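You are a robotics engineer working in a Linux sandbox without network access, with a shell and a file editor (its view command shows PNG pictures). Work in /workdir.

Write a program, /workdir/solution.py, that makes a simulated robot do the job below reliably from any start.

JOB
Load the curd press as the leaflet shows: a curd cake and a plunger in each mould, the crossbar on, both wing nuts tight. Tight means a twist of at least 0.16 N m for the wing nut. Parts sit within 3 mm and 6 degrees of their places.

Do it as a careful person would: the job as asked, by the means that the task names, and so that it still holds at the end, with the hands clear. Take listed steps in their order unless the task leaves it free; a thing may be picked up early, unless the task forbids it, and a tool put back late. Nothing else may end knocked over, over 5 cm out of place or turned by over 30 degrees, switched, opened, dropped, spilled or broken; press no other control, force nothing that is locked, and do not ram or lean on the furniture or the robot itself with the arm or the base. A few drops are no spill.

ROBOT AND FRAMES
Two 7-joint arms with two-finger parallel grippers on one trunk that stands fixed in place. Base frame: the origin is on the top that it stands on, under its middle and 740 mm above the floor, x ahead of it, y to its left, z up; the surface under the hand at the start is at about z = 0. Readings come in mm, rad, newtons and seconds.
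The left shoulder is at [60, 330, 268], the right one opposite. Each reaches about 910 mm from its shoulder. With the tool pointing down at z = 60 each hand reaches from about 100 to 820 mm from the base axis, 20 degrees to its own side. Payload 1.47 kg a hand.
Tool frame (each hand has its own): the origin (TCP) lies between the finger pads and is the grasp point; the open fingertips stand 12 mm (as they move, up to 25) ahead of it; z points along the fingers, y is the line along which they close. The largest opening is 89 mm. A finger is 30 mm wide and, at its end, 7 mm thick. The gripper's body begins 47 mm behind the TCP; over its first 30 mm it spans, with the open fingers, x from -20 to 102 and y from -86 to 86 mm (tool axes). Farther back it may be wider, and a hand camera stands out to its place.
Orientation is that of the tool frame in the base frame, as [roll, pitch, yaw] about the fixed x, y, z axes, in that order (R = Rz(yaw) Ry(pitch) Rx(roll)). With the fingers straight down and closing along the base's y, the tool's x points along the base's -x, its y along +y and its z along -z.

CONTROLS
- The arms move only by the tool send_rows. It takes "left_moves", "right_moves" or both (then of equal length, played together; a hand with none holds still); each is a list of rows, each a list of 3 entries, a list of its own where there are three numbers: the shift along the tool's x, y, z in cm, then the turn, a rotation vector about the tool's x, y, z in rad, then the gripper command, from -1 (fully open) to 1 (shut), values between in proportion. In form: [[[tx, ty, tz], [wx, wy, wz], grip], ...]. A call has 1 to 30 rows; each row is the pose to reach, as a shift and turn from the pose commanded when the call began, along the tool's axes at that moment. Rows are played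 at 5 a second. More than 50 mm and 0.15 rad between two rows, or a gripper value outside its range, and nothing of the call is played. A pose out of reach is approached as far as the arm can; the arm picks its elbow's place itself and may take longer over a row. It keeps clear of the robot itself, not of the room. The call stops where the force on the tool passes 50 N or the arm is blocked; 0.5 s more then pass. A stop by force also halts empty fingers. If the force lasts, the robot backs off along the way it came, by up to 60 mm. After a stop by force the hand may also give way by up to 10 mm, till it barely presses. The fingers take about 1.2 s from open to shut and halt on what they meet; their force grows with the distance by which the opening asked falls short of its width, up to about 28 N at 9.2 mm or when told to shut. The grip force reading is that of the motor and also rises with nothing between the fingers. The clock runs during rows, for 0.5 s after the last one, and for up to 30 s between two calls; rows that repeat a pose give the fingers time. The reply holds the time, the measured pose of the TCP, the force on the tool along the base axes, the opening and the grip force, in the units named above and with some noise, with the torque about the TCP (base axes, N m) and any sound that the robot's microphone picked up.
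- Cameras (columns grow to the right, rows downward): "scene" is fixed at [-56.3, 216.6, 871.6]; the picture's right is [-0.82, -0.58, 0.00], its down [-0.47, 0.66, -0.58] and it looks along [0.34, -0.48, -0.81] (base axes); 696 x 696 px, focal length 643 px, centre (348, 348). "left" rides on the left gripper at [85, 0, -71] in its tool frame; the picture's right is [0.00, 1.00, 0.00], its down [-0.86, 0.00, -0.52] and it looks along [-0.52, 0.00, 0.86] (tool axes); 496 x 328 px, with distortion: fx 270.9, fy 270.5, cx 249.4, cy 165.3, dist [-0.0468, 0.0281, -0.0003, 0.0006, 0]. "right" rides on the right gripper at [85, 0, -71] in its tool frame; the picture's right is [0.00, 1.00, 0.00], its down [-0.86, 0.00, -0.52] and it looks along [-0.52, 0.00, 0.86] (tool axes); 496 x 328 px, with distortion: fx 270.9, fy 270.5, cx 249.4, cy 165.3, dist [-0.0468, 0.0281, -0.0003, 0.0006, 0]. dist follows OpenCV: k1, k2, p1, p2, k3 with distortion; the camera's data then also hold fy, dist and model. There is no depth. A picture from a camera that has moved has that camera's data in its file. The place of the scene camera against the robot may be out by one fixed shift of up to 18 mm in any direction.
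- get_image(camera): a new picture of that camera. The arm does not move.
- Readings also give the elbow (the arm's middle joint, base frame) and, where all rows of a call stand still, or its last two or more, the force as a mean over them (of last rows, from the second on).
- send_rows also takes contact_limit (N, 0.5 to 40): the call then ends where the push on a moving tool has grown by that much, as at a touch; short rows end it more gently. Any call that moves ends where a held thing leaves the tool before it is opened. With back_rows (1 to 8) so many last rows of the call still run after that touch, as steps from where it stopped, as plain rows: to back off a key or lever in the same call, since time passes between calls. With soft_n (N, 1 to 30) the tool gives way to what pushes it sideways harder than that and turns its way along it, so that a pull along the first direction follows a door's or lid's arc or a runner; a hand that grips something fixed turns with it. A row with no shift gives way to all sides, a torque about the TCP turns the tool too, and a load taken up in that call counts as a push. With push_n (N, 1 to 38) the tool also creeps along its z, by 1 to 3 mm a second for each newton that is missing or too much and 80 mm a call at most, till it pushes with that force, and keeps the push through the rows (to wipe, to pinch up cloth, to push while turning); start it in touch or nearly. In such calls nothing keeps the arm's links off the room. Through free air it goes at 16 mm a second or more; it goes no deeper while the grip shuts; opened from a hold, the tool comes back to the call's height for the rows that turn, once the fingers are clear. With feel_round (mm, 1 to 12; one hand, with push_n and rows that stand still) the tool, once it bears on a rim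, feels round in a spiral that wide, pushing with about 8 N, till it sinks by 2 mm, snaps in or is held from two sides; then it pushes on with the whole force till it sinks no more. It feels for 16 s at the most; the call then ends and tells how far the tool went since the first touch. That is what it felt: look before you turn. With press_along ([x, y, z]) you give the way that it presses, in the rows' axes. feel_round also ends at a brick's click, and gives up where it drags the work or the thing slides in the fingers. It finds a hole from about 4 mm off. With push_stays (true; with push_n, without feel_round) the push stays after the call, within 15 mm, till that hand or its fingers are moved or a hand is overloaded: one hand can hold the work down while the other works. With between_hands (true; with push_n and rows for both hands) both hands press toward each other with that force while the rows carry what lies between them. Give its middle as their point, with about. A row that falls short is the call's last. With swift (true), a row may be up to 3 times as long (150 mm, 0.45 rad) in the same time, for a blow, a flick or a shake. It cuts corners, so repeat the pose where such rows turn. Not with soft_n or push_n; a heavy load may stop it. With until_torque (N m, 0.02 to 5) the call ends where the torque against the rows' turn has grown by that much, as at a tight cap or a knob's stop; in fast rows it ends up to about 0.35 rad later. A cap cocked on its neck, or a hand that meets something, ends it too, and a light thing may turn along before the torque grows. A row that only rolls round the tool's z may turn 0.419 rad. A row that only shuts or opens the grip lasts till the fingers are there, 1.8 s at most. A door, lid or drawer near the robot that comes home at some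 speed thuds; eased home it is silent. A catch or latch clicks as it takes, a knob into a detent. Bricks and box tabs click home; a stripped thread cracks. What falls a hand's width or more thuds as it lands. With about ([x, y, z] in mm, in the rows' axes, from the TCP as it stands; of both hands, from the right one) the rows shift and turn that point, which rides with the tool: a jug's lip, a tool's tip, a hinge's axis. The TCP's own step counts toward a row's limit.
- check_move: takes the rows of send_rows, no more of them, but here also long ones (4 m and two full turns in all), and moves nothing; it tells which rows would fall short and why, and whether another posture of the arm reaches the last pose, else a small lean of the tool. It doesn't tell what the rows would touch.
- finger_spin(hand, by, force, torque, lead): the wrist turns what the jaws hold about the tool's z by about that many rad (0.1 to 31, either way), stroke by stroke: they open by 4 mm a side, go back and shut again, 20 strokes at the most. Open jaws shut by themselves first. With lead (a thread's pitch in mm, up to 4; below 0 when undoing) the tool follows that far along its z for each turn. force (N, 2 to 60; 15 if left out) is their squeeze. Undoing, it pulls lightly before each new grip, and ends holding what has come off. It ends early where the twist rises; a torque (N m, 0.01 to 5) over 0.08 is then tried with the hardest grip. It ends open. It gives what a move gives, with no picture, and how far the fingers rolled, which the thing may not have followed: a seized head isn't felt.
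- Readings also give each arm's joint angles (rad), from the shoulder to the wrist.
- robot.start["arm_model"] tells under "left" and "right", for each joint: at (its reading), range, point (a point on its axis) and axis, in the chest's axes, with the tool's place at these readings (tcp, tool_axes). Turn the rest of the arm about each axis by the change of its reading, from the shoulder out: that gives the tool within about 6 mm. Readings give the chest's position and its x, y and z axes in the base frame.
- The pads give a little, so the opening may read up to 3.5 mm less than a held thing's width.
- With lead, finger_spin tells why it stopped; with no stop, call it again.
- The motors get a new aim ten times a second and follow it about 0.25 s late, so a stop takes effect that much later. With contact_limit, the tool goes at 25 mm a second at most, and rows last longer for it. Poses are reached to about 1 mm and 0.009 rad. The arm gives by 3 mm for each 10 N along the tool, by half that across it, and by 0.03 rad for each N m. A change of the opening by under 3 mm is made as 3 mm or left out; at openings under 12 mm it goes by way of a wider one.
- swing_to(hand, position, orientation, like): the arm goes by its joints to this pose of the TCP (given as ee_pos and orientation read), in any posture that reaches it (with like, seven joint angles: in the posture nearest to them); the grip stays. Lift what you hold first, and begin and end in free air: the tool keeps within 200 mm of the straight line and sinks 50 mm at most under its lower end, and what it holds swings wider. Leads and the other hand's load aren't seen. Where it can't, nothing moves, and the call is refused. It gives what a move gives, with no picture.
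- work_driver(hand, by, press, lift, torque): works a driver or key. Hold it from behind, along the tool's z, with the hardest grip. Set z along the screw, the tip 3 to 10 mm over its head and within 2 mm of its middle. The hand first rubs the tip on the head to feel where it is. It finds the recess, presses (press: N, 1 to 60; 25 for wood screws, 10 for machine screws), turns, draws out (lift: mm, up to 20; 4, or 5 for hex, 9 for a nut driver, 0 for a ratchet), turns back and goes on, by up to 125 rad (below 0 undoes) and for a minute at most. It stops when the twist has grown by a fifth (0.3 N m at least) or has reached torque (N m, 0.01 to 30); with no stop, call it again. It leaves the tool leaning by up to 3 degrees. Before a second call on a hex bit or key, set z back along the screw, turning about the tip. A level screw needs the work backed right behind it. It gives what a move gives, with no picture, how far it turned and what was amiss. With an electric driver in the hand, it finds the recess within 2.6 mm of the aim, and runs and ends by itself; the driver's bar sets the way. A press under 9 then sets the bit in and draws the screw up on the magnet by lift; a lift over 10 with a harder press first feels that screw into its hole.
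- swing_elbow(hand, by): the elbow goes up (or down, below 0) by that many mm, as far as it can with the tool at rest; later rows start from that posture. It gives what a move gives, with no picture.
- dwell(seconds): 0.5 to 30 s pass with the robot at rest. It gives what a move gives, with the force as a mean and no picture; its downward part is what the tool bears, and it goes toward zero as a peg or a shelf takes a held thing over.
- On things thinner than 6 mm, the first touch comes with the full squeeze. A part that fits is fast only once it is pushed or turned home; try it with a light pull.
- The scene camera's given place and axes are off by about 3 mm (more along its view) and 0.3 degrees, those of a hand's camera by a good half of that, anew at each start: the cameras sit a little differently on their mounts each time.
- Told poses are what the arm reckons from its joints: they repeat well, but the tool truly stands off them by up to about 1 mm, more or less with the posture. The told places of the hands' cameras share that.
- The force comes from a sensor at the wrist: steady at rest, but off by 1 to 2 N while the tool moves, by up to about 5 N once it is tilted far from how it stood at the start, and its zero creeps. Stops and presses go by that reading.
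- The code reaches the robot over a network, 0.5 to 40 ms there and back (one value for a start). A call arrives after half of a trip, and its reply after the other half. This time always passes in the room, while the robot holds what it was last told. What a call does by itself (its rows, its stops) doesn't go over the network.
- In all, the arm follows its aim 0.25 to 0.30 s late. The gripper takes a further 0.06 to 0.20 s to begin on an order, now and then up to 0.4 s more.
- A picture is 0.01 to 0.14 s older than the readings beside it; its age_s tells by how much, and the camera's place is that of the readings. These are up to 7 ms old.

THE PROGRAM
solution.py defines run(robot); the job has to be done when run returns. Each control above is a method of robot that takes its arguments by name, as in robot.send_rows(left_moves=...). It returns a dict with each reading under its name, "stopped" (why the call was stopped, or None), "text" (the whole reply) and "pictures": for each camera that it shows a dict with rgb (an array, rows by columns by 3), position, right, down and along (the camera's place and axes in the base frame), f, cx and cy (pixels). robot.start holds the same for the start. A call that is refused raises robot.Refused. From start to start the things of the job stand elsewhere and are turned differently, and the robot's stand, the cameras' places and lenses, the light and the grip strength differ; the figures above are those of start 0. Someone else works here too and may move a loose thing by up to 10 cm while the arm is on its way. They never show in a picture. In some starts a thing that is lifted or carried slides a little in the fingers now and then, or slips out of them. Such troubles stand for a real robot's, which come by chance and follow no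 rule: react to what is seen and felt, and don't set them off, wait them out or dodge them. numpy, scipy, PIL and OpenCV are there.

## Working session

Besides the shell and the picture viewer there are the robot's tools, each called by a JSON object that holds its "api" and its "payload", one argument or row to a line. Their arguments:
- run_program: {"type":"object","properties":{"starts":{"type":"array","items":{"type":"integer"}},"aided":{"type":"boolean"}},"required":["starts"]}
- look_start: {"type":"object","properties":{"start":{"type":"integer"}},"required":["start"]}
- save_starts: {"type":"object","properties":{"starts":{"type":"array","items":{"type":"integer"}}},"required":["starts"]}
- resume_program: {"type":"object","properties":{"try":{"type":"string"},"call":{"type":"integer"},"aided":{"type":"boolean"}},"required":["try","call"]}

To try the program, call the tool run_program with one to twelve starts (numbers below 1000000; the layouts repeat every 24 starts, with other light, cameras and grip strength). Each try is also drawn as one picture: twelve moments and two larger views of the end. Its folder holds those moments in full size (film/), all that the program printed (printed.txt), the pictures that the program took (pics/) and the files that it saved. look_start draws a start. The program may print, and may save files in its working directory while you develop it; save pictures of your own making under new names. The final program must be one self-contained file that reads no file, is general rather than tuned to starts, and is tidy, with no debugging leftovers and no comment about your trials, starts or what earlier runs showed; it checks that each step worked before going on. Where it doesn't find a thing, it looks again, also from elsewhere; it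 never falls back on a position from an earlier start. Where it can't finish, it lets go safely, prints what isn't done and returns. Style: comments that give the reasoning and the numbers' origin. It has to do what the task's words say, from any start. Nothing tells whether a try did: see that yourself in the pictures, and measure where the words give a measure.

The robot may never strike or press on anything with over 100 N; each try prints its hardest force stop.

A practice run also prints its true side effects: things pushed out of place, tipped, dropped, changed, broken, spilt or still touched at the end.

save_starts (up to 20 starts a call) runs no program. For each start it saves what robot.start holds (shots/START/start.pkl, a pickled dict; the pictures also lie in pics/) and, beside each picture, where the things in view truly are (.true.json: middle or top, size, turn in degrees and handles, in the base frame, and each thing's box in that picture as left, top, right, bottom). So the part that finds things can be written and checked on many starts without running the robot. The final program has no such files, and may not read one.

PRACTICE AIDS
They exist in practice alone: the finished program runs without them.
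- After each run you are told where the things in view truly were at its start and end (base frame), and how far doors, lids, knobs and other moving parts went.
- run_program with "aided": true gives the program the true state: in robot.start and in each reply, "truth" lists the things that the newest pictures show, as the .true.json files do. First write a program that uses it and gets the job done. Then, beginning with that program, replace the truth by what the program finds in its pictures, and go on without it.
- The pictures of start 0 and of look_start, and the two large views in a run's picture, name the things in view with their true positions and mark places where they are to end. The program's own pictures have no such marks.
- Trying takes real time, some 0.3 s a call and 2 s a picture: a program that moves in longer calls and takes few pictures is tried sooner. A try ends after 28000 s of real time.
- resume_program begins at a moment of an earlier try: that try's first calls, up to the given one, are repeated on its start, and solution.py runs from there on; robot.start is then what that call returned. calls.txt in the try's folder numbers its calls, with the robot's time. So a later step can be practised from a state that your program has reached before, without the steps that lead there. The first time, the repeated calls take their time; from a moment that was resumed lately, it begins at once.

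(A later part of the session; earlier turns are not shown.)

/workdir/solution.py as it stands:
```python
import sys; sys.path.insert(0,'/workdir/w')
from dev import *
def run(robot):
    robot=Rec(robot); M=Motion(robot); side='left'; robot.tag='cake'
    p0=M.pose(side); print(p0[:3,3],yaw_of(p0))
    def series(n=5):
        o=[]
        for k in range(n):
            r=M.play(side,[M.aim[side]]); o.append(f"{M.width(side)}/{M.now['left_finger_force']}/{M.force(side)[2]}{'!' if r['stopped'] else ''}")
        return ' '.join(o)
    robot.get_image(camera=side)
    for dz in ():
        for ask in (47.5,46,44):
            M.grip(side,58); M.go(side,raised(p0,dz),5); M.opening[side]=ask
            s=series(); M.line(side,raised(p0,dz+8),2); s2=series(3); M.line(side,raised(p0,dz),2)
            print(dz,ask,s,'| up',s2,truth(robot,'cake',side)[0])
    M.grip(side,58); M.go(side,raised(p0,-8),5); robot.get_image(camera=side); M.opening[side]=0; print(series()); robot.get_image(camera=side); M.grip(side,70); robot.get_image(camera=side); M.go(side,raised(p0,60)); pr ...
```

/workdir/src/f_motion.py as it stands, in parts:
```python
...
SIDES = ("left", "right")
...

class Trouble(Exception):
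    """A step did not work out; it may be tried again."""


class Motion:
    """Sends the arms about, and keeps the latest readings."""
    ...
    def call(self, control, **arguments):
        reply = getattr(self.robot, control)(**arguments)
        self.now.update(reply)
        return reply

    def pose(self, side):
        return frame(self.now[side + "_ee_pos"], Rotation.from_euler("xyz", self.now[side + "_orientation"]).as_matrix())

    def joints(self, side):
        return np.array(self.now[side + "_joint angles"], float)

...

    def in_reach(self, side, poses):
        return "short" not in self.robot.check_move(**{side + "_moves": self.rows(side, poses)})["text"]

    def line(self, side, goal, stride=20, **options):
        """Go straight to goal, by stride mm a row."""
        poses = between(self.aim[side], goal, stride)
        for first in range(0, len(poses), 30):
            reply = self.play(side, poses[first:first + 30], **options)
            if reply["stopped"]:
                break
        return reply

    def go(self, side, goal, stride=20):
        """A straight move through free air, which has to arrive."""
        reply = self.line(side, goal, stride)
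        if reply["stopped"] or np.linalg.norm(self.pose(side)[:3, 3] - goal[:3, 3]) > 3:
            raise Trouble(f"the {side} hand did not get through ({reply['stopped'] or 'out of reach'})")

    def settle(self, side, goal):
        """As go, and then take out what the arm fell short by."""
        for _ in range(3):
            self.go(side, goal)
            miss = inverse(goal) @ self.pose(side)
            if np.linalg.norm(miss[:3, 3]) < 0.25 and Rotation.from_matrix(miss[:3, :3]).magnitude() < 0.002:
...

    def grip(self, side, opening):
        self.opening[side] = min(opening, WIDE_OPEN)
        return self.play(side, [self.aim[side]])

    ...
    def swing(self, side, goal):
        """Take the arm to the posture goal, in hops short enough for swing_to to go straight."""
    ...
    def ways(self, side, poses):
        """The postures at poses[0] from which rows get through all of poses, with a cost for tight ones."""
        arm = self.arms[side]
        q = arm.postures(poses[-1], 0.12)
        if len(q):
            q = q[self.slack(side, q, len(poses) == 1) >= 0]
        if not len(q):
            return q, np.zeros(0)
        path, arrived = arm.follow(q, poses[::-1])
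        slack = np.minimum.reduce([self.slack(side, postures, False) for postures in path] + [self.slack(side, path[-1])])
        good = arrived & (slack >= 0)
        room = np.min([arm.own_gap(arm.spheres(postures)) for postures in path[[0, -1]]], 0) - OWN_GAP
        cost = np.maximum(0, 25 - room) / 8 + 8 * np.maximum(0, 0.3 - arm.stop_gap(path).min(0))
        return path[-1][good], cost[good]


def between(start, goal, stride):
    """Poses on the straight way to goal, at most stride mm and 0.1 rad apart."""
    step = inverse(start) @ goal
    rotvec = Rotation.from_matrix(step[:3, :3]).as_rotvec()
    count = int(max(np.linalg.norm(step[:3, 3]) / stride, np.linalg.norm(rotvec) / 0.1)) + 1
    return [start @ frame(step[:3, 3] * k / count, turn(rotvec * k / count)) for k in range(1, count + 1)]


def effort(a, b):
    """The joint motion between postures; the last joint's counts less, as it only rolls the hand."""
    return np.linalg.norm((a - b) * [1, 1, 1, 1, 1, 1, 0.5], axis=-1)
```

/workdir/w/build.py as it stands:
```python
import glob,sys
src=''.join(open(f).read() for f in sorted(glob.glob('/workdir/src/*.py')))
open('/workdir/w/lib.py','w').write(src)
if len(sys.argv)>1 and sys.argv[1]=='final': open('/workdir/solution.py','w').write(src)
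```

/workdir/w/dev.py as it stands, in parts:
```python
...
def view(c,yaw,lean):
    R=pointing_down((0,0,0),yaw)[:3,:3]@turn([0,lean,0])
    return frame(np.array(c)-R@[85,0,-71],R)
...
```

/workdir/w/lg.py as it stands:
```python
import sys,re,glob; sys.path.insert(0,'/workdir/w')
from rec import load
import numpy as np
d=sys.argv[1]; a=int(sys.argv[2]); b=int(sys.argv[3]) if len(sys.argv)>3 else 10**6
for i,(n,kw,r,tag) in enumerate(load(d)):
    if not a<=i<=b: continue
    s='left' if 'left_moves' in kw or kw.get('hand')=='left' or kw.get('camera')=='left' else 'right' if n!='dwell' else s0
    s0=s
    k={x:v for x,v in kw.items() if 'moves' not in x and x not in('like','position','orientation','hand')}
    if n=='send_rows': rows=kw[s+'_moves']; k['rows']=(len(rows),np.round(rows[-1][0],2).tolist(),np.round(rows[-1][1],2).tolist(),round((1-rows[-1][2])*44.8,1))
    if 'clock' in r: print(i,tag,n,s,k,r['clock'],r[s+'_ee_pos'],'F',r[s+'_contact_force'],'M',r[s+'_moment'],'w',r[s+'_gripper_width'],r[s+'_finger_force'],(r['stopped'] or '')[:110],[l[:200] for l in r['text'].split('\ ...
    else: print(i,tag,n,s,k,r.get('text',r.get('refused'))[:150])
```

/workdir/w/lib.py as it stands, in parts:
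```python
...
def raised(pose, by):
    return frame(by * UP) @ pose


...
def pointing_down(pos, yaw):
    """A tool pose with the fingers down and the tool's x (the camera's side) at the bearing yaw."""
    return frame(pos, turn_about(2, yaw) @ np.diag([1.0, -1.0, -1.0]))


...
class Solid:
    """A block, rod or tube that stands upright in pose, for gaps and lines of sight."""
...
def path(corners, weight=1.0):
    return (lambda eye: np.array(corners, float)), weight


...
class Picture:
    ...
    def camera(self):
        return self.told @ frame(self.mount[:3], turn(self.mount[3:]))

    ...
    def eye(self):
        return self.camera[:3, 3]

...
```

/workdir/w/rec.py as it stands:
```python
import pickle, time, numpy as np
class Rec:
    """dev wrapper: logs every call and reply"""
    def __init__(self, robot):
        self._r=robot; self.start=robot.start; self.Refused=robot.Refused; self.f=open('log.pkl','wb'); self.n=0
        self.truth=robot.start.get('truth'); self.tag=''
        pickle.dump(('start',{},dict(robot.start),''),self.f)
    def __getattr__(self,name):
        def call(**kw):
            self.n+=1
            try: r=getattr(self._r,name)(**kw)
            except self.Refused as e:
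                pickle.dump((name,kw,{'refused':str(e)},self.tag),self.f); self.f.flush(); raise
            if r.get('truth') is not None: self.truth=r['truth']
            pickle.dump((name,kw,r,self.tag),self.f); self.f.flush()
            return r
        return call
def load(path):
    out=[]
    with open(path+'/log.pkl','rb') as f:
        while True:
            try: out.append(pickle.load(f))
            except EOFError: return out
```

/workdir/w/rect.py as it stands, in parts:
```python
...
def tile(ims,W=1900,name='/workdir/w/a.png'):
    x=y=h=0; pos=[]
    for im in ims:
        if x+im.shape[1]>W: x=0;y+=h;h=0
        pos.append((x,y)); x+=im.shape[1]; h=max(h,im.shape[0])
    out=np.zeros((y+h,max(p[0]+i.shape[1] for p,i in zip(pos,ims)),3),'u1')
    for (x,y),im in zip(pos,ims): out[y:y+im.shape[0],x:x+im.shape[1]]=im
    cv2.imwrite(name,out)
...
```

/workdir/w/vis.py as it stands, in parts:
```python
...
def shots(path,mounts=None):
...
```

```bash
cd /workdir; python3 - <<'E'
import cv2,numpy as np,json
ims=[]
for s in [2,3,4,5,7,9,11,13,16,18,20,23]:
    im=cv2.resize(cv2.imread(f'shots/{s}/pics/000_scene.png'),(400,400),interpolation=cv2.INTER_AREA); cv2.putText(im,str(s),(5,20),0,.7,(0,255,255),2); ims.append(im)
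cv2.imwrite('w/a.png',np.vstack([np.hstack(ims[i:i+4]) for i in (0,4,8)]))
import pickle
for s in range(24):
    if s==15: continue
    st=pickle.load(open(f'shots/{s}/start.pkl','rb')); T={}
    for c in ('scene','left','right'):
        try:
            for t in json.load(open(f'shots/{s}/pics/000_{c}.true.json'))['things']: T[t['name']+str(t['centre'])]=t
        except Exception as e: pass
    L=[t for t in T.values() if 'leaflet' in t['name']]
    print(s,np.round(st['pictures']['scene']['position']),st['pictures']['scene']['f'],[(t['centre'],t['size'],t['yaw']) for t in L],np.round(st['left_ee_pos']),np.round(st['right_ee_pos']))
E
```

```text
0 [-56. 217. 872.] 643.2 [([510.0, -245.0, 133.0], [420.0, 193.0, 265.0], -89.0)] [461. -40. 227.] [ 364. -552.  358.]
1 [  4. 183. 931.] 696.1 [([516.0, -255.0, 133.0], [420.0, 193.0, 265.0], -92.0)] [490. -29. 253.] [  68. -731.  301.]
2 [-42. 295. 842.] 820.6 [([502.0, -294.0, 133.0], [420.0, 193.0, 265.0], -95.0)] [460. -56. 256.] [  69. -731.  338.]
3 [-252. -410.  871.] 956.1 [] [ 68. 730. 327.] [ 665. -330.  216.]
4 [  69. -710.  859.] 793.8 [([499.0, -256.0, 133.0], [420.0, 193.0, 265.0], -83.0)] [454. -92. 296.] [ 370. -552.  357.]
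5 [   2. -244. 1078.] 768.1 [([551.0, -257.0, 133.0], [420.0, 193.0, 265.0], -91.0)] [463.  -7. 350.] [  68. -731.  324.]
6 [-14. 231. 884.] 683.9 [([525.0, -255.0, 133.0], [420.0, 193.0, 265.0], -98.0)] [463. -24. 338.] [  68. -731.  216.]
7 [-264. -308.  957.] 945.7 [] [ 68. 730. 260.] [ 550. -329.  260.]
8 [-60. 211. 923.] 701.8 [([485.0, -266.0, 133.0], [420.0, 193.0, 265.0], -91.0)] [463.  -4. 342.] [  68. -730.  327.]
9 [-42. 292. 825.] 741.0 [([523.0, -249.0, 133.0], [420.0, 193.0, 265.0], -96.0)] [462. -22. 330.] [ 186. -710.  215.]
10 [-133.  344.  752.] 836.5 [([531.0, -260.0, 133.0], [420.0, 193.0, 265.0], -89.0)] [456. -80. 286.] [  69. -731.  349.]
11 [-156.  345. 1208.] 956.1 [([520.0, -297.0, 133.0], [420.0, 193.0, 265.0], -91.0)] [459. -59. 227.] [  68. -730.  300.]
12 [-338.  393.  392.] 758.7 [([513.0, -255.0, 133.0], [420.0, 193.0, 265.0], -83.0)] [510.  -5. 272.] [  69. -730.  325.]
13 [ -25. -202. 1067.] 756.8 [([525.0, -281.0, 133.0], [420.0, 193.0, 265.0], -83.0)] [462. -21. 314.] [  68. -730.  321.]
14 [-97. 286. 808.] 821.8 [([536.0, -271.0, 133.0], [420.0, 193.0, 265.0], -83.0)] [454. -86. 286.] [  68. -730.  269.]
16 [-220.  375. 1230.] 956.1 [([465.0, -223.0, 133.0], [420.0, 193.0, 265.0], -94.0)] [462. -10. 251.] [  68. -730.  267.]
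17 [ -617. -1093.   706.] 956.1 [([499.0, -245.0, 133.0], [420.0, 193.0, 265.0], -91.0)] [462. -19. 327.] [  69. -730.  330.]
18 [ 17. 247. 890.] 763.6 [([514.0, -265.0, 133.0], [420.0, 193.0, 265.0], -97.0)] [385. -72. 355.] [  69. -731.  320.]
19 [-138.  344. 1230.] 956.1 [([514.0, -252.0, 133.0], [420.0, 193.0, 265.0], -99.0)] [455. -82. 288.] [  68. -730.  358.]
20 [-279.  317.  670.] 751.5 [([538.0, -292.0, 133.0], [420.0, 193.0, 265.0], -91.0)] [456. -80. 249.] [  68. -730.  357.]
21 [ -1. 235. 860.] 678.7 [([536.0, -276.0, 133.0], [420.0, 193.0, 265.0], -94.0)] [386. -66. 323.] [ 379. -446.  296.]
22 [   6. -266. 1085.] 762.2 [([526.0, -268.0, 133.0], [420.0, 193.0, 265.0], -87.0)] [384. -76. 356.] [  69. -730.  350.]
23 [-94. 282. 835.] 726.8 [([525.0, -258.0, 133.0], [420.0, 193.0, 265.0], -86.0)] [462.  -3. 314.] [  68. -730.  346.]
```

View /workdir/w/a.png

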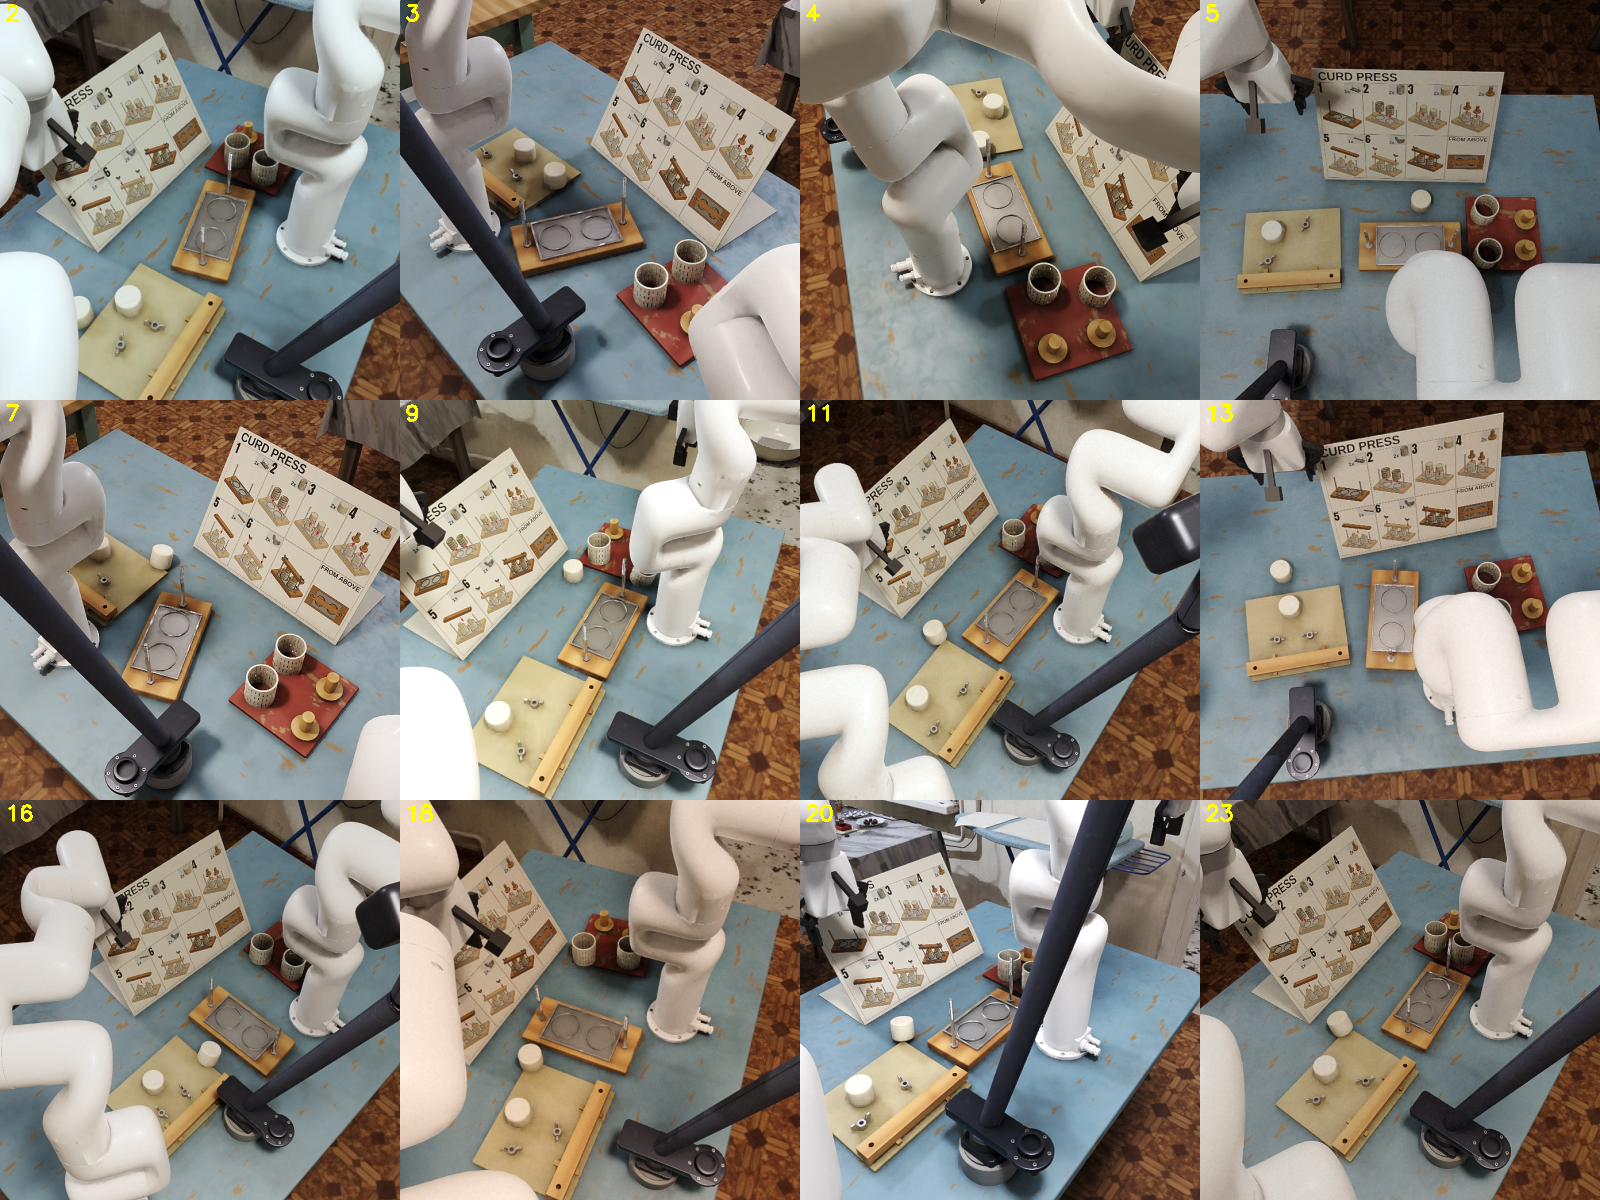

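```bash
cd /workdir; python3 - <<'E'
import sys; sys.path.insert(0,'w')
from vis import *
ims=[]
for r in ('009_start1','009_start7'):
    P=shots(r)
    for k,p in enumerate(P[:6]):
        print(r,k,p.call,p.tag,p.side,p.eye,p.camera[:3,2],p.q)
        ims.append(p.data['rgb'][...,::-1])
tile(ims,W=1500)
print([ (t['centre'],t['yaw']) for p in P for t in p.truth if 'leaflet' in t['name']][:1])
E
```

```text
009_start1 0 6 survey right [ 270.1 -518.6  479.9] [-0.    0.09 -1.  ] [-0.89 -1.02  0.36  2.42 -0.05  1.43  0.92]
009_start1 1 8 survey right [ 268.9 -318.8  480.1] [ 0.    0.09 -1.  ] [-0.7  -1.16  0.66  2.24  0.18  1.79  1.28]
009_start1 2 10 survey right [ 269.  -118.4  480. ] [ 0.    0.09 -1.  ] [-0.65 -0.85  1.08  1.77  0.3   1.96  1.87]
009_start1 3 13 survey left [270.5 379.9 480.7] [ 0.    0.09 -1.  ] [ 0.09 -0.77 -0.54  2.17  0.07  1.79 -1.86]
009_start1 4 15 survey left [270.3 180.3 480.5] [ 0.    0.09 -1.  ] [ 0.28 -0.93 -0.16  2.4   0.32  1.59 -1.38]
009_start1 5 17 survey left [270.1 -20.1 479.9] [ 0.   0.1 -1. ] [ 0.46 -0.66  0.23  2.29  0.52  1.25 -1.02]
009_start7 0 5 survey right [ 270.1 -519.3  479.9] [ 0.   -0.09 -1.  ] [-2.34  1.1   2.17  1.81 -0.43  2.03 -1.61]
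009_start7 1 7 survey right [ 270.4 -319.2  479.2] [ 0.   -0.09 -1.  ] [-2.41  1.18  2.51  2.27 -0.17  1.76 -1.22]
009_start7 2 9 survey right [ 270.5 -118.6  480.2] [ 0.  -0.1 -1. ] [-1.99  1.07  2.7   2.42 -0.1   1.4  -0.71]
009_start7 3 12 survey left [270.1 380.2 479.7] [ 0.  -0.1 -1. ] [-0.64 -1.1   0.54  2.33  0.05  1.69  1.25]
009_start7 4 14 survey left [270.7 179.4 480.5] [-0.   -0.09 -1.  ] [-0.57 -0.91  0.92  1.94  0.25  1.91  1.74]
009_start7 5 16 survey left [269.7 -19.7 480. ] [ 0.   -0.09 -1.  ] [-1.12 -0.89  1.44  1.17  0.55  2.18  2.08]
[([526.0, 104.0, 133.0], -94.0)]
```

View /workdir/w/a.png

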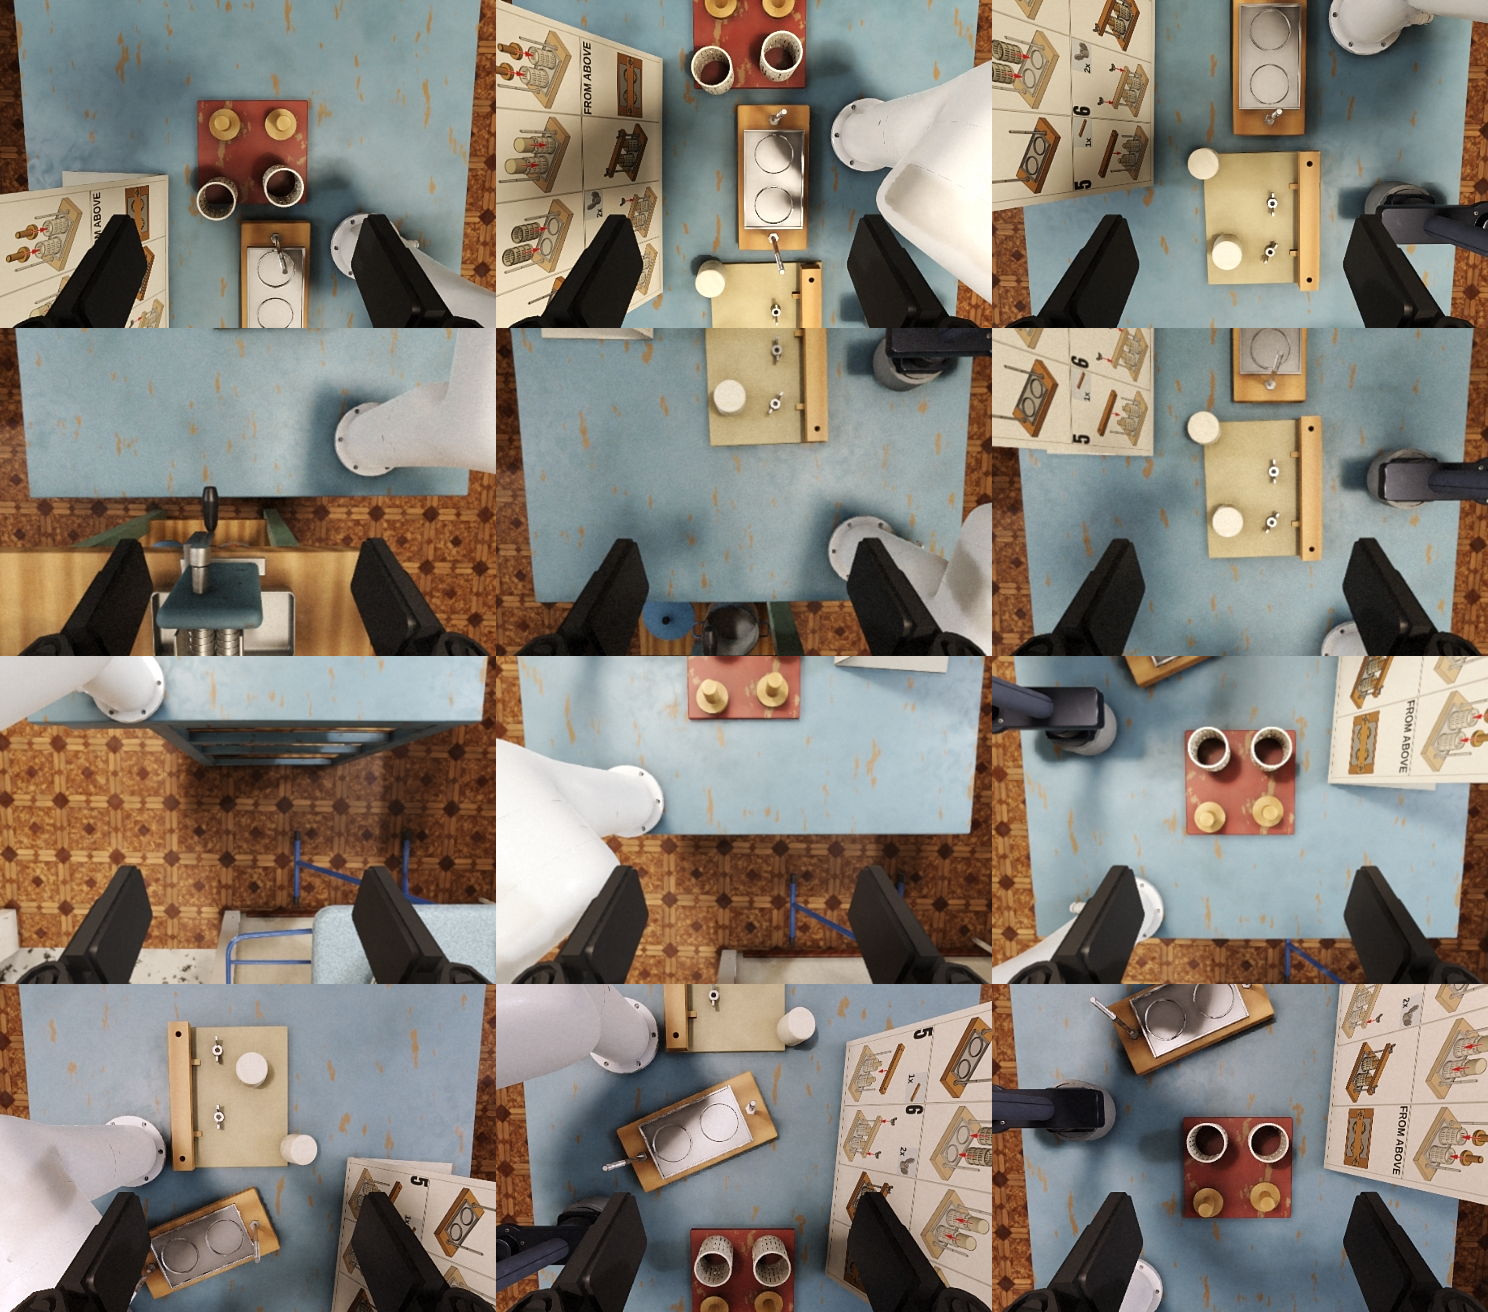

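```bash
cd /workdir; ls runs/026_start1 runs/021_start1; ls -la *.py; cat runs/025_start1/printed.txt | cut -c1-170 | head -50; python3 w/lg.py runs/021_start1 0 14 | cut -c1-260
```

```text
runs/021_start1:
calls.txt
film
film.png
log.pkl
printed.txt
solution.py

runs/026_start1:
calls.txt
film
film.png
log.pkl
pics
printed.txt
solution.py
-rw-r--r-- 1 agent agent 1008 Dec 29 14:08 solution.py
[331.9 -84.6  59.5] -2.618
0 47.5 47.7/1.0/0.9 47.7/1.8/0.7 47.7/1.2/0.8 47.7/1.2/0.7 47.7/1.8/0.9 | up 47.7/1.4/-0.8 47.7/1.0/-0.9 47.7/1.3/-0.9 cake[332.0, -85.0, 31.0]y167.0t0z[10.0, 52.0]
0 46 46.4/4.5/1.0! 46.4/1.7/-0.9! 46.4/1.3/-0.3 46.4/2.0/-0.1 46.4/1.3/0.1 | up 46.4/1.7/-0.9 46.4/1.3/-0.9 46.4/2.0/-1.0 cake[332.0, -84.0, 32.0]y167.0t0z[11.0, 53.0]
0 44 44.5/2.7/0.8 44.5/3.4/1.0 44.8/3.3/1.0 44.5/3.1/0.9 44.8/2.8/1.1 | up 44.5/3.0/-0.9 44.5/2.7/-0.9 44.5/2.5/-0.8 cake[332.0, -85.0, 31.0]y168.0t0z[10.0, 52.0]
-10 47.5 46.7/2.6/0.6 46.7/1.2/0.8 46.7/1.7/1.0 46.7/1.2/0.9 46.7/1.7/0.9 | up 46.4/1.4/-1.1 46.4/1.9/-1.1 46.4/1.6/-1.0 cake[332.0, -85.0, 31.0]y168.0t0z[10.0, 52.0]
-10 46 46.4/1.0/-0.2! 46.4/1.7/-0.2 46.4/1.1/-0.5 46.4/1.7/-0.5 46.4/1.7/-0.6 | up 46.4/1.6/-1.0 46.4/1.6/-1.0 46.4/1.0/-0.9 cake[333.0, -84.0, 31.0]y168.0t0z[10.0, 52.0]
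-10 44 44.5/3.9/1.7 44.5/3.3/1.7 44.5/3.2/1.9 44.5/3.3/1.9 44.5/3.6/2.0 | up 44.5/2.4/-1.1 44.5/3.0/-1.0 44.5/2.9/-1.2 cake[333.0, -85.0, 31.0]y168.0t0z[10.0, 52.0]
5 47.5 46.4/7.9/0.4 47.7/1.5/-0.2! 47.7/1.0/-0.3 47.7/0.9/-0.5 47.7/0.3/-0.2 | up 47.2/0.2/0.3 47.2/0.4/0.3 47.2/0.2/0.3 cake[333.0, -85.0, 28.0]y171.0t1z[7.0, 50.0]
Traceback (most recent call last):
  File "solution.py", line 14, in run
    M.grip(side,58); M.go(side,raised(p0,dz),5); M.opening[side]=ask
                     ~~~~^^^^^^^^^^^^^^^^^^^^^^
  File "/workdir/w/lib.py", line 344, in go
    raise Trouble(f"the {side} hand did not get through ({reply['stopped'] or 'out of reach'})")
lib.Trouble: the left hand did not get through (out of reach)
0  start right {} 321.9 [224.6, -354.9, 260.3] F [-0.4, -0.5, -0.1] M [0.08, -0.07, 0.01] w 60.0 0.0  
```

```bash
cd /workdir; cat runs/020_start1/solution.py; echo ------; cat runs/022_start1/solution.py; echo -----; cat runs/023_start1/solution.py; cut -c1-200 runs/023_start1/printed.txt | head -40
```

```text
import sys; sys.path.insert(0,'/workdir/w')
from dev import *
def roll(p,a): return p@frame(rot=turn([0,0,a]))
def run(robot):
    robot=Rec(robot); M=Motion(robot); side='right'; robot.tag='nut'
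    M.tall=[Solid(standing((516,-255,0),np.radians(-92)),210,96,0,265)]
    B=standing((225,-255,0),-np.pi/2); by=-np.pi/2
    for (x,y,yw),py,mode in (((218,-13,-89),-155,'tips'),((221,74,-122),-355,'faces')):
        M.grip(side,60 if mode=='tips' else 30); yw=np.radians(yw)+(np.pi/2 if mode=='tips' else 0)
        w=42 if mode=='tips' else 3; h=(6 if mode=='tips' else 12)+tip(w)
        picks=col((x,y),[yw,yw+np.pi],np.linspace(245,10+h,5))
        places=col((225,py),ALL,np.linspace(245,150+h,3))
        qa,pa,qb,pb=plan(M,side,picks,places)
        M.swing(side,qa); M.go(side,raised(pa[-1],50)); robot.get_image(camera=side); M.line(side,pa[-1],4,contact_limit=5); robot.get_image(camera=side); M.grip(side,0); show(M,side,'grip')
        robot.get_image(camera=side)
        M.line(side,raised(pa[-1],30),6); M.line(side,pa[0],20); show(M,side,'lift');  print(truth(robot,'nut',side))
        M.swing(side,qb); M.go(side,raised(pb[-1],25)); robot.get_image(camera=side); M.go(side,raised(pb[-1],4),5); show(M,side,'above'); print(truth(robot,'nut',side),'calls',robot.n)
        M.line(side,raised(pb[-1],-8),1.0,contact_limit=3); show(M,side,'on'); print(truth(robot,'nut',side),'calls',robot.n)
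        print(M.now["right joints allow a turn about the tool's z of"])
        p=M.aim[side]
        M.play(side,[roll(p,a) for a in np.linspace(0.2,2.0,10)],push_n=3); show(M,side,'turned'); print(truth(robot,'nut',side),'calls',robot.n)
        M.grip(side,60); M.go(side,raised(M.aim[side],40)); print(truth(robot,'nut',side),'calls',robot.n); M.go(side,raised(M.aim[side],40))
------
import sys; sys.path.insert(0,'/workdir/w')
from dev import *
def roll(p,a): return p@frame(rot=turn([0,0,a]))
def run(robot):
    robot=Rec(robot); M=Motion(robot); side='right'; robot.tag='nut'
    M.tall=[Solid(standing((516,-255,0),np.radians(-92)),210,96,0,265)]
    M.opening[side]=60
    key="right joints allow a turn about the tool's z of"
    # far nut, own strokes
    yw=np.radians(5)+np.pi/2; z=145.3+6+tip(42)
    a0=M.aim[side]
    best=None; arm=M.arms[side]; e7=np.eye(7)[6]*arm.sense[6]
    for y0 in (yw,yw+np.pi):
        p=pointing_down((225,-355,z),y0)
        q,c=M.ways(side,[raised(p,70),raised(p,35),p])
        for qi,ci in zip(q,c):
            low=arm.follow(qi,[raised(p,35),p])[0][-1,0]
            s=M.slack(side,low+np.linspace(0,np.pi,12)[:,None]*e7,False).min()
            if s>0 and (best is None or ci+effort(qi,M.joints(side))<best[0]): best=(ci+effort(qi,M.joints(side)),qi,p,s)
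    print(best)
    M.swing(side,best[1]); p=best[2]; M.go(side,p,8); print(M.now[key],M.joints(side))
    for k in range(22):
        M.grip(side,0); w=M.width(side)
        r=M.play(side,[raised(roll(p,a),-1.25*a/2/np.pi) for a in np.linspace(0,np.pi,11)[1:]],until_torque=0.12); show(M,side,f'stroke {k} {w}')
        if r['stopped']: break
        p=raised(p,-0.625); M.grip(side,54); M.play(side,[roll(p,a) for a in np.linspace(np.pi,0,9)[1:]])
        if k%4==3: print(truth(robot,'nut',side),truth(robot,'bar'))
    M.call('dwell',seconds=0.5); show(M,side,'rest');print(truth(robot,'nut',side),truth(robot,'bar'),truth(robot,'base'),robot.n)
    for k in range(6):
        M.play(side,[roll(M.aim[side],0.05*i) for i in (1,2,2,2)]); show(M,side,f'more {yaw_of(M.pose(side)):.3f}'); print(truth(robot,'nut',side),truth(robot,'bar'),truth(robot,'base'))
        if abs(M.now['right_moment'][2])>0.5: break
-----
import sys; sys.path.insert(0,'/workdir/w')
from dev import *
def roll(p,a): return p@frame(rot=turn([0,0,a]))
def run(robot):
    robot=Rec(robot); M=Motion(robot); side='right'; robot.tag='nut'
    M.tall=[Solid(standing((516,-255,0),np.radians(-92)),210,96,0,265)]
    M.opening[side]=60
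    key="right joints allow a turn about the tool's z of"
    # far nut, own strokes
    yw=np.radians(5)+np.pi/2; z=145.3+6+tip(42)
    a0=M.aim[side]
    best=None; arm=M.arms[side]; e7=np.eye(7)[6]*arm.sense[6]
    for y0 in (np.radians(125),):
        p=pointing_down((225,-355,z),y0)
        q,c=M.ways(side,[raised(p,70),raised(p,35),p])
        for qi,ci in zip(q,c):
            low=arm.follow(qi,[raised(p,35),p])[0][-1,0]
            s=M.slack(side,low+np.linspace(0,np.pi,12)[:,None]*e7,False).min()
            if s>0 and (best is None or ci+effort(qi,M.joints(side))<best[0]): best=(ci+effort(qi,M.joints(side)),qi,p,s)
    print(best)
    M.swing(side,best[1]); p=best[2]; M.go(side,raised(roll(p,np.radians(30)),50)); M.go(side,roll(p,np.radians(30)),8); print(M.now[key],M.joints(side))
    for k in range(22):
        M.grip(side,0); w=M.width(side)
        r=M.play(side,[raised(roll(p,a),-1.25*a/2/np.pi) for a in np.linspace(0 if k else np.radians(30),np.pi,11)[1:]],until_torque=0.12); show(M,side,f'stroke {k} {w}')
        if r['stopped']: break
        p=raised(p,-0.625); M.grip(side,54); M.play(side,[roll(p,a) for a in np.linspace(np.pi,0,9)[1:]])
        if k%4==3: print(truth(robot,'nut',side),truth(robot,'bar'))
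    M.call('dwell',seconds=0.5); show(M,side,'rest');print(truth(robot,'nut',side),truth(robot,'bar'),truth(robot,'base'),robot.n)
    for k in range(6):
        M.play(side,[roll(M.aim[side],0.05*i) for i in (1,2,2,2)]); show(M,side,f'more {yaw_of(M.pose(side)):.3f}'); print(truth(robot,'nut',side),truth(robot,'bar'),truth(robot,'base'))
        if abs(M.now['right_moment'][2])>0.5: break
(np.float64(1.4146148077762266), array([ 1.68,  0.88, -2.49,  2.54, -2.64, -1.39, -0.15]), array([[  -0.57,    0.82,    0.  ,  225.  ],
       [   0.82,    0.57,    0.  , -355.  ],
       [   0.  ,    0.  ,   -1.  ,  175.29],
       [   0.  ,    0.  ,    0.  ,    1.  ]]), np.float64(4.789897351356018))
[3.316, -0.873] [ 1.53  0.98 -2.33  2.73 -2.46 -1.29  0.18]
stroke 0 41.6 333.6 [ 224.8 -355.   174.8] F [-0.2 -0.8  0. ] M [0.05, -0.01, 0.02] w 41.6 ff 27.3 []
stroke 1 41.6 341.6 [ 224.8 -354.6  173.8] F [-0.1 -0.1  0.1] M [0.07, -0.03, 0.03] w 41.6 ff 27.8 []
stroke 2 41.6 348.8 [ 225.  -354.8  173. ] F [-0.5 -0.1  0.2] M [0.05, -0.09, 0.02] w 41.6 ff 28.0 []
stroke 3 41.6 356.5 [ 225.2 -354.7  172.4] F [ 0.  -0.2  0. ] M [0.05, 0.0, 0.04] w 41.6 ff 27.3 []
[nut[225.0, -355.0, 153.0]y35.0t0z[143.0, 164.0]] [crossbar[225.0, -254.0, 129.0]y-90.0t0z[119.0, 138.0]]
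stroke 4 41.9 364.4 [ 225.1 -354.7  171.9] F [-0.4 -0.4  0.6] M [-0.01, -0.02, 0.04] w 41.9 ff 27.1 []
stroke 5 41.9 371.8 [ 224.9 -354.6  171.4] F [-0.3 -0.2  0.4] M [0.01, -0.03, 0.05] w 41.9 ff 27.6 []
stroke 6 41.9 379.8 [ 225.3 -355.   170.6] F [ 0.  -0.5  0.2] M [0.04, -0.04, 0.06] w 41.9 ff 27.1 []
stroke 7 41.9 387.3 [ 225.1 -354.7  170.2] F [ 0.  -0.1  0. ] M [0.01, -0.02, 0.05] w 41.9 ff 26.8 []
[nut[225.0, -355.0, 151.0]y34.0t0z[140.0, 161.0]] [crossbar[225.0, -254.0, 129.0]y-90.0t0z[119.0, 138.0]]
stroke 8 41.9 394.8 [ 224.9 -354.8  169.9] F [-0.1 -0.2  0.6] M [0.04, -0.04, 0.05] w 41.9 ff 26.5 []
stroke 9 41.9 403.1 [ 225.  -354.5  169.3] F [-0.3 -0.3  0.1] M [0.01, -0.03, 0.05] w 41.9 ff 27.8 []
stroke 10 41.9 411.0 [ 225.  -354.9  168.3] F [-0.1 -0.2  0.1] M [0.06, -0.07, 0.02] w 41.9 ff 26.8 []
stroke 11 41.9 417.6 [ 225.  -355.   168.3] F [-0.6 -0.4  0.3] M [0.03, -0.11, -0.16] w 41.9 ff 27.3 ['stopped in row 6 (right hand): the torque grew by the amount asked; the commanded pose is now the
rest 418.6 [ 225.  -355.   168.3] F [-0.1  0.2  0.3] M [0.05, -0.07, -0.16] w 41.9 ff 27.6 []
[nut[225.0, -355.0, 148.0]y137.0t0z[138.0, 159.0]] [crossbar[225.0, -254.0, 129.0]y-90.0t0z[119.0, 138.0]] [base[225.0, -255.0, 75.0]y-90.0t0z[0.0, 150.0]] 54
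more 0.716 420.0 [ 225.  -355.   168.2] F [-0.7 -0.9  0.1] M [0.08, -0.06, 0.23] w 41.9 ff 27.3 []
[nut[225.0, -355.0, 148.0]y132.0t0z[138.0, 159.0]] [crossbar[225.0, -254.0, 129.0]y-90.0t0z[119.0, 138.0]] [base[225.0, -255.0, 75.0]y-90.0t0z[0.0, 150.0]]
more 0.616 421.3 [ 225.  -355.   168.2] F [-0.4 -0.1  0.1] M [-0.04, -0.05, 0.27] w 41.9 ff 27.3 []
[nut[225.0, -355.0, 148.0]y127.0t0z[138.0, 159.0]] [crossbar[225.0, -254.0, 129.0]y-90.0t0z[119.0, 138.0]] [base[225.0, -255.0, 75.0]y-90.0t0z[0.0, 150.0]]
more 0.515 422.7 [ 225.2 -354.9  168.2] F [-0.1 -0.3  0. ] M [0.04, -0.04, 0.22] w 41.9 ff 26.9 []
[nut[225.0, -355.0, 148.0]y127.0t0z[138.0, 159.0]] [crossbar[225.0, -254.0, 129.0]y-90.0t0z[119.0, 138.0]] [base[225.0, -255.0, 75.0]y-90.0t0z[0.0, 150.0]]
more 0.415 424.1 [ 225.2 -354.9  168.1] F [ 0.4 -0.2  0.2] M [0.01, 0.01, 0.13] w 41.6 ff 26.1 []
[nut[225.0, -355.0, 148.0]y127.0t0z[138.0, 159.0]] [crossbar[225.0, -254.0, 129.0]y-90.0t0z[119.0, 138.0]] [base[225.0, -255.0, 75.0]y-90.0t0z[0.0, 150.0]]
more 0.306 425.4 [ 225.4 -354.9  168.2] F [ 0.4 -0.4  0.3] M [0.13, -0.05, -0.01] w 40.8 ff 23.8 []
[nut[225.0, -355.0, 148.0]y127.0t0z[138.0, 159.0]] [crossbar[225.0, -254.0, 129.0]y-90.0t0z[119.0, 138.0]] [base[225.0, -255.0, 75.0]y-90.0t0z[0.0, 150.0]]
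more 0.208 427.3 [ 225.2 -355.1  168.2] F [-0.7 -0.3  0.3] M [0.02, -0.06, -0.12] w 39.7 ff 26.6 []
[nut[225.0, -355.0, 148.0]y127.0t0z[138.0, 159.0]] [crossbar[225.0, -254.0, 129.0]y-90.0t0z[119.0, 138.0]] [base[225.0, -255.0, 75.0]y-90.0t0z[0.0, 150.0]]
```

```bash
cd /workdir; cat runs/024_start1/solution.py; cut -c1-150 runs/024_start1/printed.txt | head -50
```

```text
import sys; sys.path.insert(0,'/workdir/w')
from dev import *
def roll(p,a): return p@frame(rot=turn([0,0,a]))
def run(robot):
    robot=Rec(robot); M=Motion(robot); side='right'; robot.tag='nut'
    M.tall=[Solid(standing((516,-255,0),np.radians(-92)),210,96,0,265)]
    M.grip(side,54); M.go(side,raised(M.aim[side],70))
    def seat(xy,yw,z,span):
        best=None; arm=M.arms[side]; e7=np.eye(7)[6]*arm.sense[6]
        for y0 in (yw,yw+np.pi):
            p=pointing_down((*xy,z),y0)
            q,c=M.ways(side,[raised(p,70),raised(p,35),p])
            for qi,ci in zip(q,c):
                low=arm.follow(qi,[raised(p,35),p])[0][-1,0]
                s=M.slack(side,low+np.linspace(0,span,12)[:,None]*e7,False).min()
                if s>0 and (best is None or ci+effort(qi,M.joints(side))<best[0]): best=(ci+effort(qi,M.joints(side)),qi,p,s)
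        M.swing(side,best[1]); p=best[2]; M.go(side,p,8); return p
    def creep(limit):
        for k in range(30):
            r=M.play(side,[roll(M.aim[side],0.06)]*4); print(f'{np.degrees(yaw_of(M.pose(side))):.1f}',M.now['right_moment'][2],M.width(side),'heard' in r['text'] and r['text'][r['text'].index('heard'):],[(t['yaw']) for t in truth(robot,'nut',side)+truth(robot,'base')] if k%2 else '')
            if abs(M.now['right_moment'][2])>limit or 'heard' in r['text']: break
    p=seat((225,-155),np.radians(126),145.3+4+25,np.pi)
    for k in range(22):
        M.grip(side,0); w=M.width(side)
        r=M.play(side,[raised(roll(p,a),-1.25*a/2/np.pi) for a in np.linspace(0,np.pi,11)[1:]],until_torque=0.08)
        if k<2 or r['stopped']: show(M,side,f'stroke {k} {w}')
        if r['stopped']: break
        p=raised(p,-0.625); M.grip(side,52); M.play(side,[roll(p,a) for a in np.linspace(np.pi,0,9)[1:]])
    print(truth(robot,'nut',side),robot.n)
    creep(0.3)
    M.grip(side,54); M.go(side,raised(M.aim[side],75))
    p=seat((225,-355),np.radians(127),138+4+25,1.5); M.grip(side,0); creep(1.0)
    print(truth(robot,'nut',side),robot.n)
stroke 0 17.6 438.0 [ 224.6 -154.8  173.6] F [-0.1  0.2 -0.3] M [0.07, -0.09, 0.05] w 17.6 ff 27.8 []
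stroke 1 17.6 447.2 [ 225.  -155.3  172.8] F [-0.9 -0.2  0.2] M [0.03, -0.07, 0.02] w 17.6 ff 27.7 []
stroke 11 16.3 532.9 [ 224.8 -155.3  166.8] F [-0.2 -0.5 -0.3] M [0.06, -0.05, -0.09] w 16.3 ff 27.3 ['stopped in row 10 (right hand): the torque grew
[nut[225.0, -155.0, 149.0]y148.0t0z[138.0, 159.0]] 53
123.9 0.14 16.3 False 
120.6 0.18 16.3 False [142.0, -90.0]
117.3 0.22 16.3 False 
113.8 0.23 16.3 False [135.0, -90.0]
110.5 0.28 16.3 False 
107.1 0.29 16.3 False [129.0, -90.0]
103.7 0.37 16.3 False 
123.9 0.08 17.6 False 
120.1 0.04 17.3 False [127.0, -90.0]
116.9 0.02 17.3 False 
113.1 0.01 16.8 False [127.0, -90.0]
109.7 -0.07 16.3 False 
106.5 0.07 16.3 False [127.0, -90.0]
103.7 0.29 16.0 False 
100.1 0.31 16.0 False [121.0, -90.0]
97.3 0.68 16.3 False 
94.9 1.13 17.9 False [120.0, -90.0]
[nut[225.0, -355.0, 148.0]y120.0t0z[138.0, 159.0]] 84
```

```bash
cd /workdir; python3 - <<'E'
p='src/f_motion.py'; s=open(p).read()
a=s.index('    def in_reach('); b=s.index('    def line(')
s=s[:a]+s[b:]
a=s.index('    def go('); b=s.index('    def grip(')
s=s[:a]+'''    def go(self, side, goal, stride=20):
        """A straight move through free air, which has to arrive. An arm that lagged gets a second call."""
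        for _ in range(2):
            stopped = self.line(side, goal, stride)["stopped"]
            if not stopped and np.linalg.norm(self.pose(side)[:3, 3] - goal[:3, 3]) < 3:
                return
            if stopped:
                break
        raise Trouble(f"the {side} hand did not get through ({stopped or 'out of reach'})")

'''+s[b:]
s=s.replace('''        return path[-1][good], cost[good]
''','''        return path[-1][good], cost[good]

    def reach(self, side, poses):
        """Swing to whichever of the poses is the easiest to get to."""
        q, cost = (np.concatenate(part) for part in zip(*(self.ways(side, [pose]) for pose in poses)))
        if not len(q):
            raise Trouble(f"the {side} arm can't reach {poses[0][:3, 3].round()}")
        self.swing(side, q[(cost + effort(q, self.joints(side))).argmin()])

    def rise(self, side, height):
        self.line(side, raised(self.aim[side], max(0, height - self.aim[side][2, 3])))

    def park(self, side):
        """Out to its own side and high up, where the arm hides nothing and is in nobody's way."""
        shoulder = self.arms[side].shoulder
        self.reach(side, [pointing_down(shoulder + (110, np.copysign(310, shoulder[1]), 150), yaw) for yaw in YAWS[::3]])
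''')
s=s.replace('''

class Trouble''','''YAWS = np.radians(np.arange(0, 360, 30))


class Trouble''')
open(p,'w').write(s)
E
python3 w/build.py
cat > solution.py <<'E'
import sys; sys.path.insert(0,'/workdir/w')
from dev import *
def run(robot):
    robot=Rec(robot); M=Motion(robot); robot.tag='survey'
    M.tall=[Solid(np.eye(4),2000,2000,0,270)]
    for side in SIDES: M.rise(side,340); print(side,M.pose(side)[:3,3],M.now['stopped'])
    M.park('left')
    for side,ys in (('right',(-500,-300,-100)),('left',(450,280,100))):
        for y in ys:
            try:
                M.reach(side,[view((270,y,480),yw,0.45) for yw in (np.pi/2,-np.pi/2)])
            except Trouble as e: print(e); continue
            M.call('dwell',seconds=0.5); robot.get_image(camera=side)
        M.park(side)
    print(M.now['clock'],robot.n)
E
```

```text
(no output)
```

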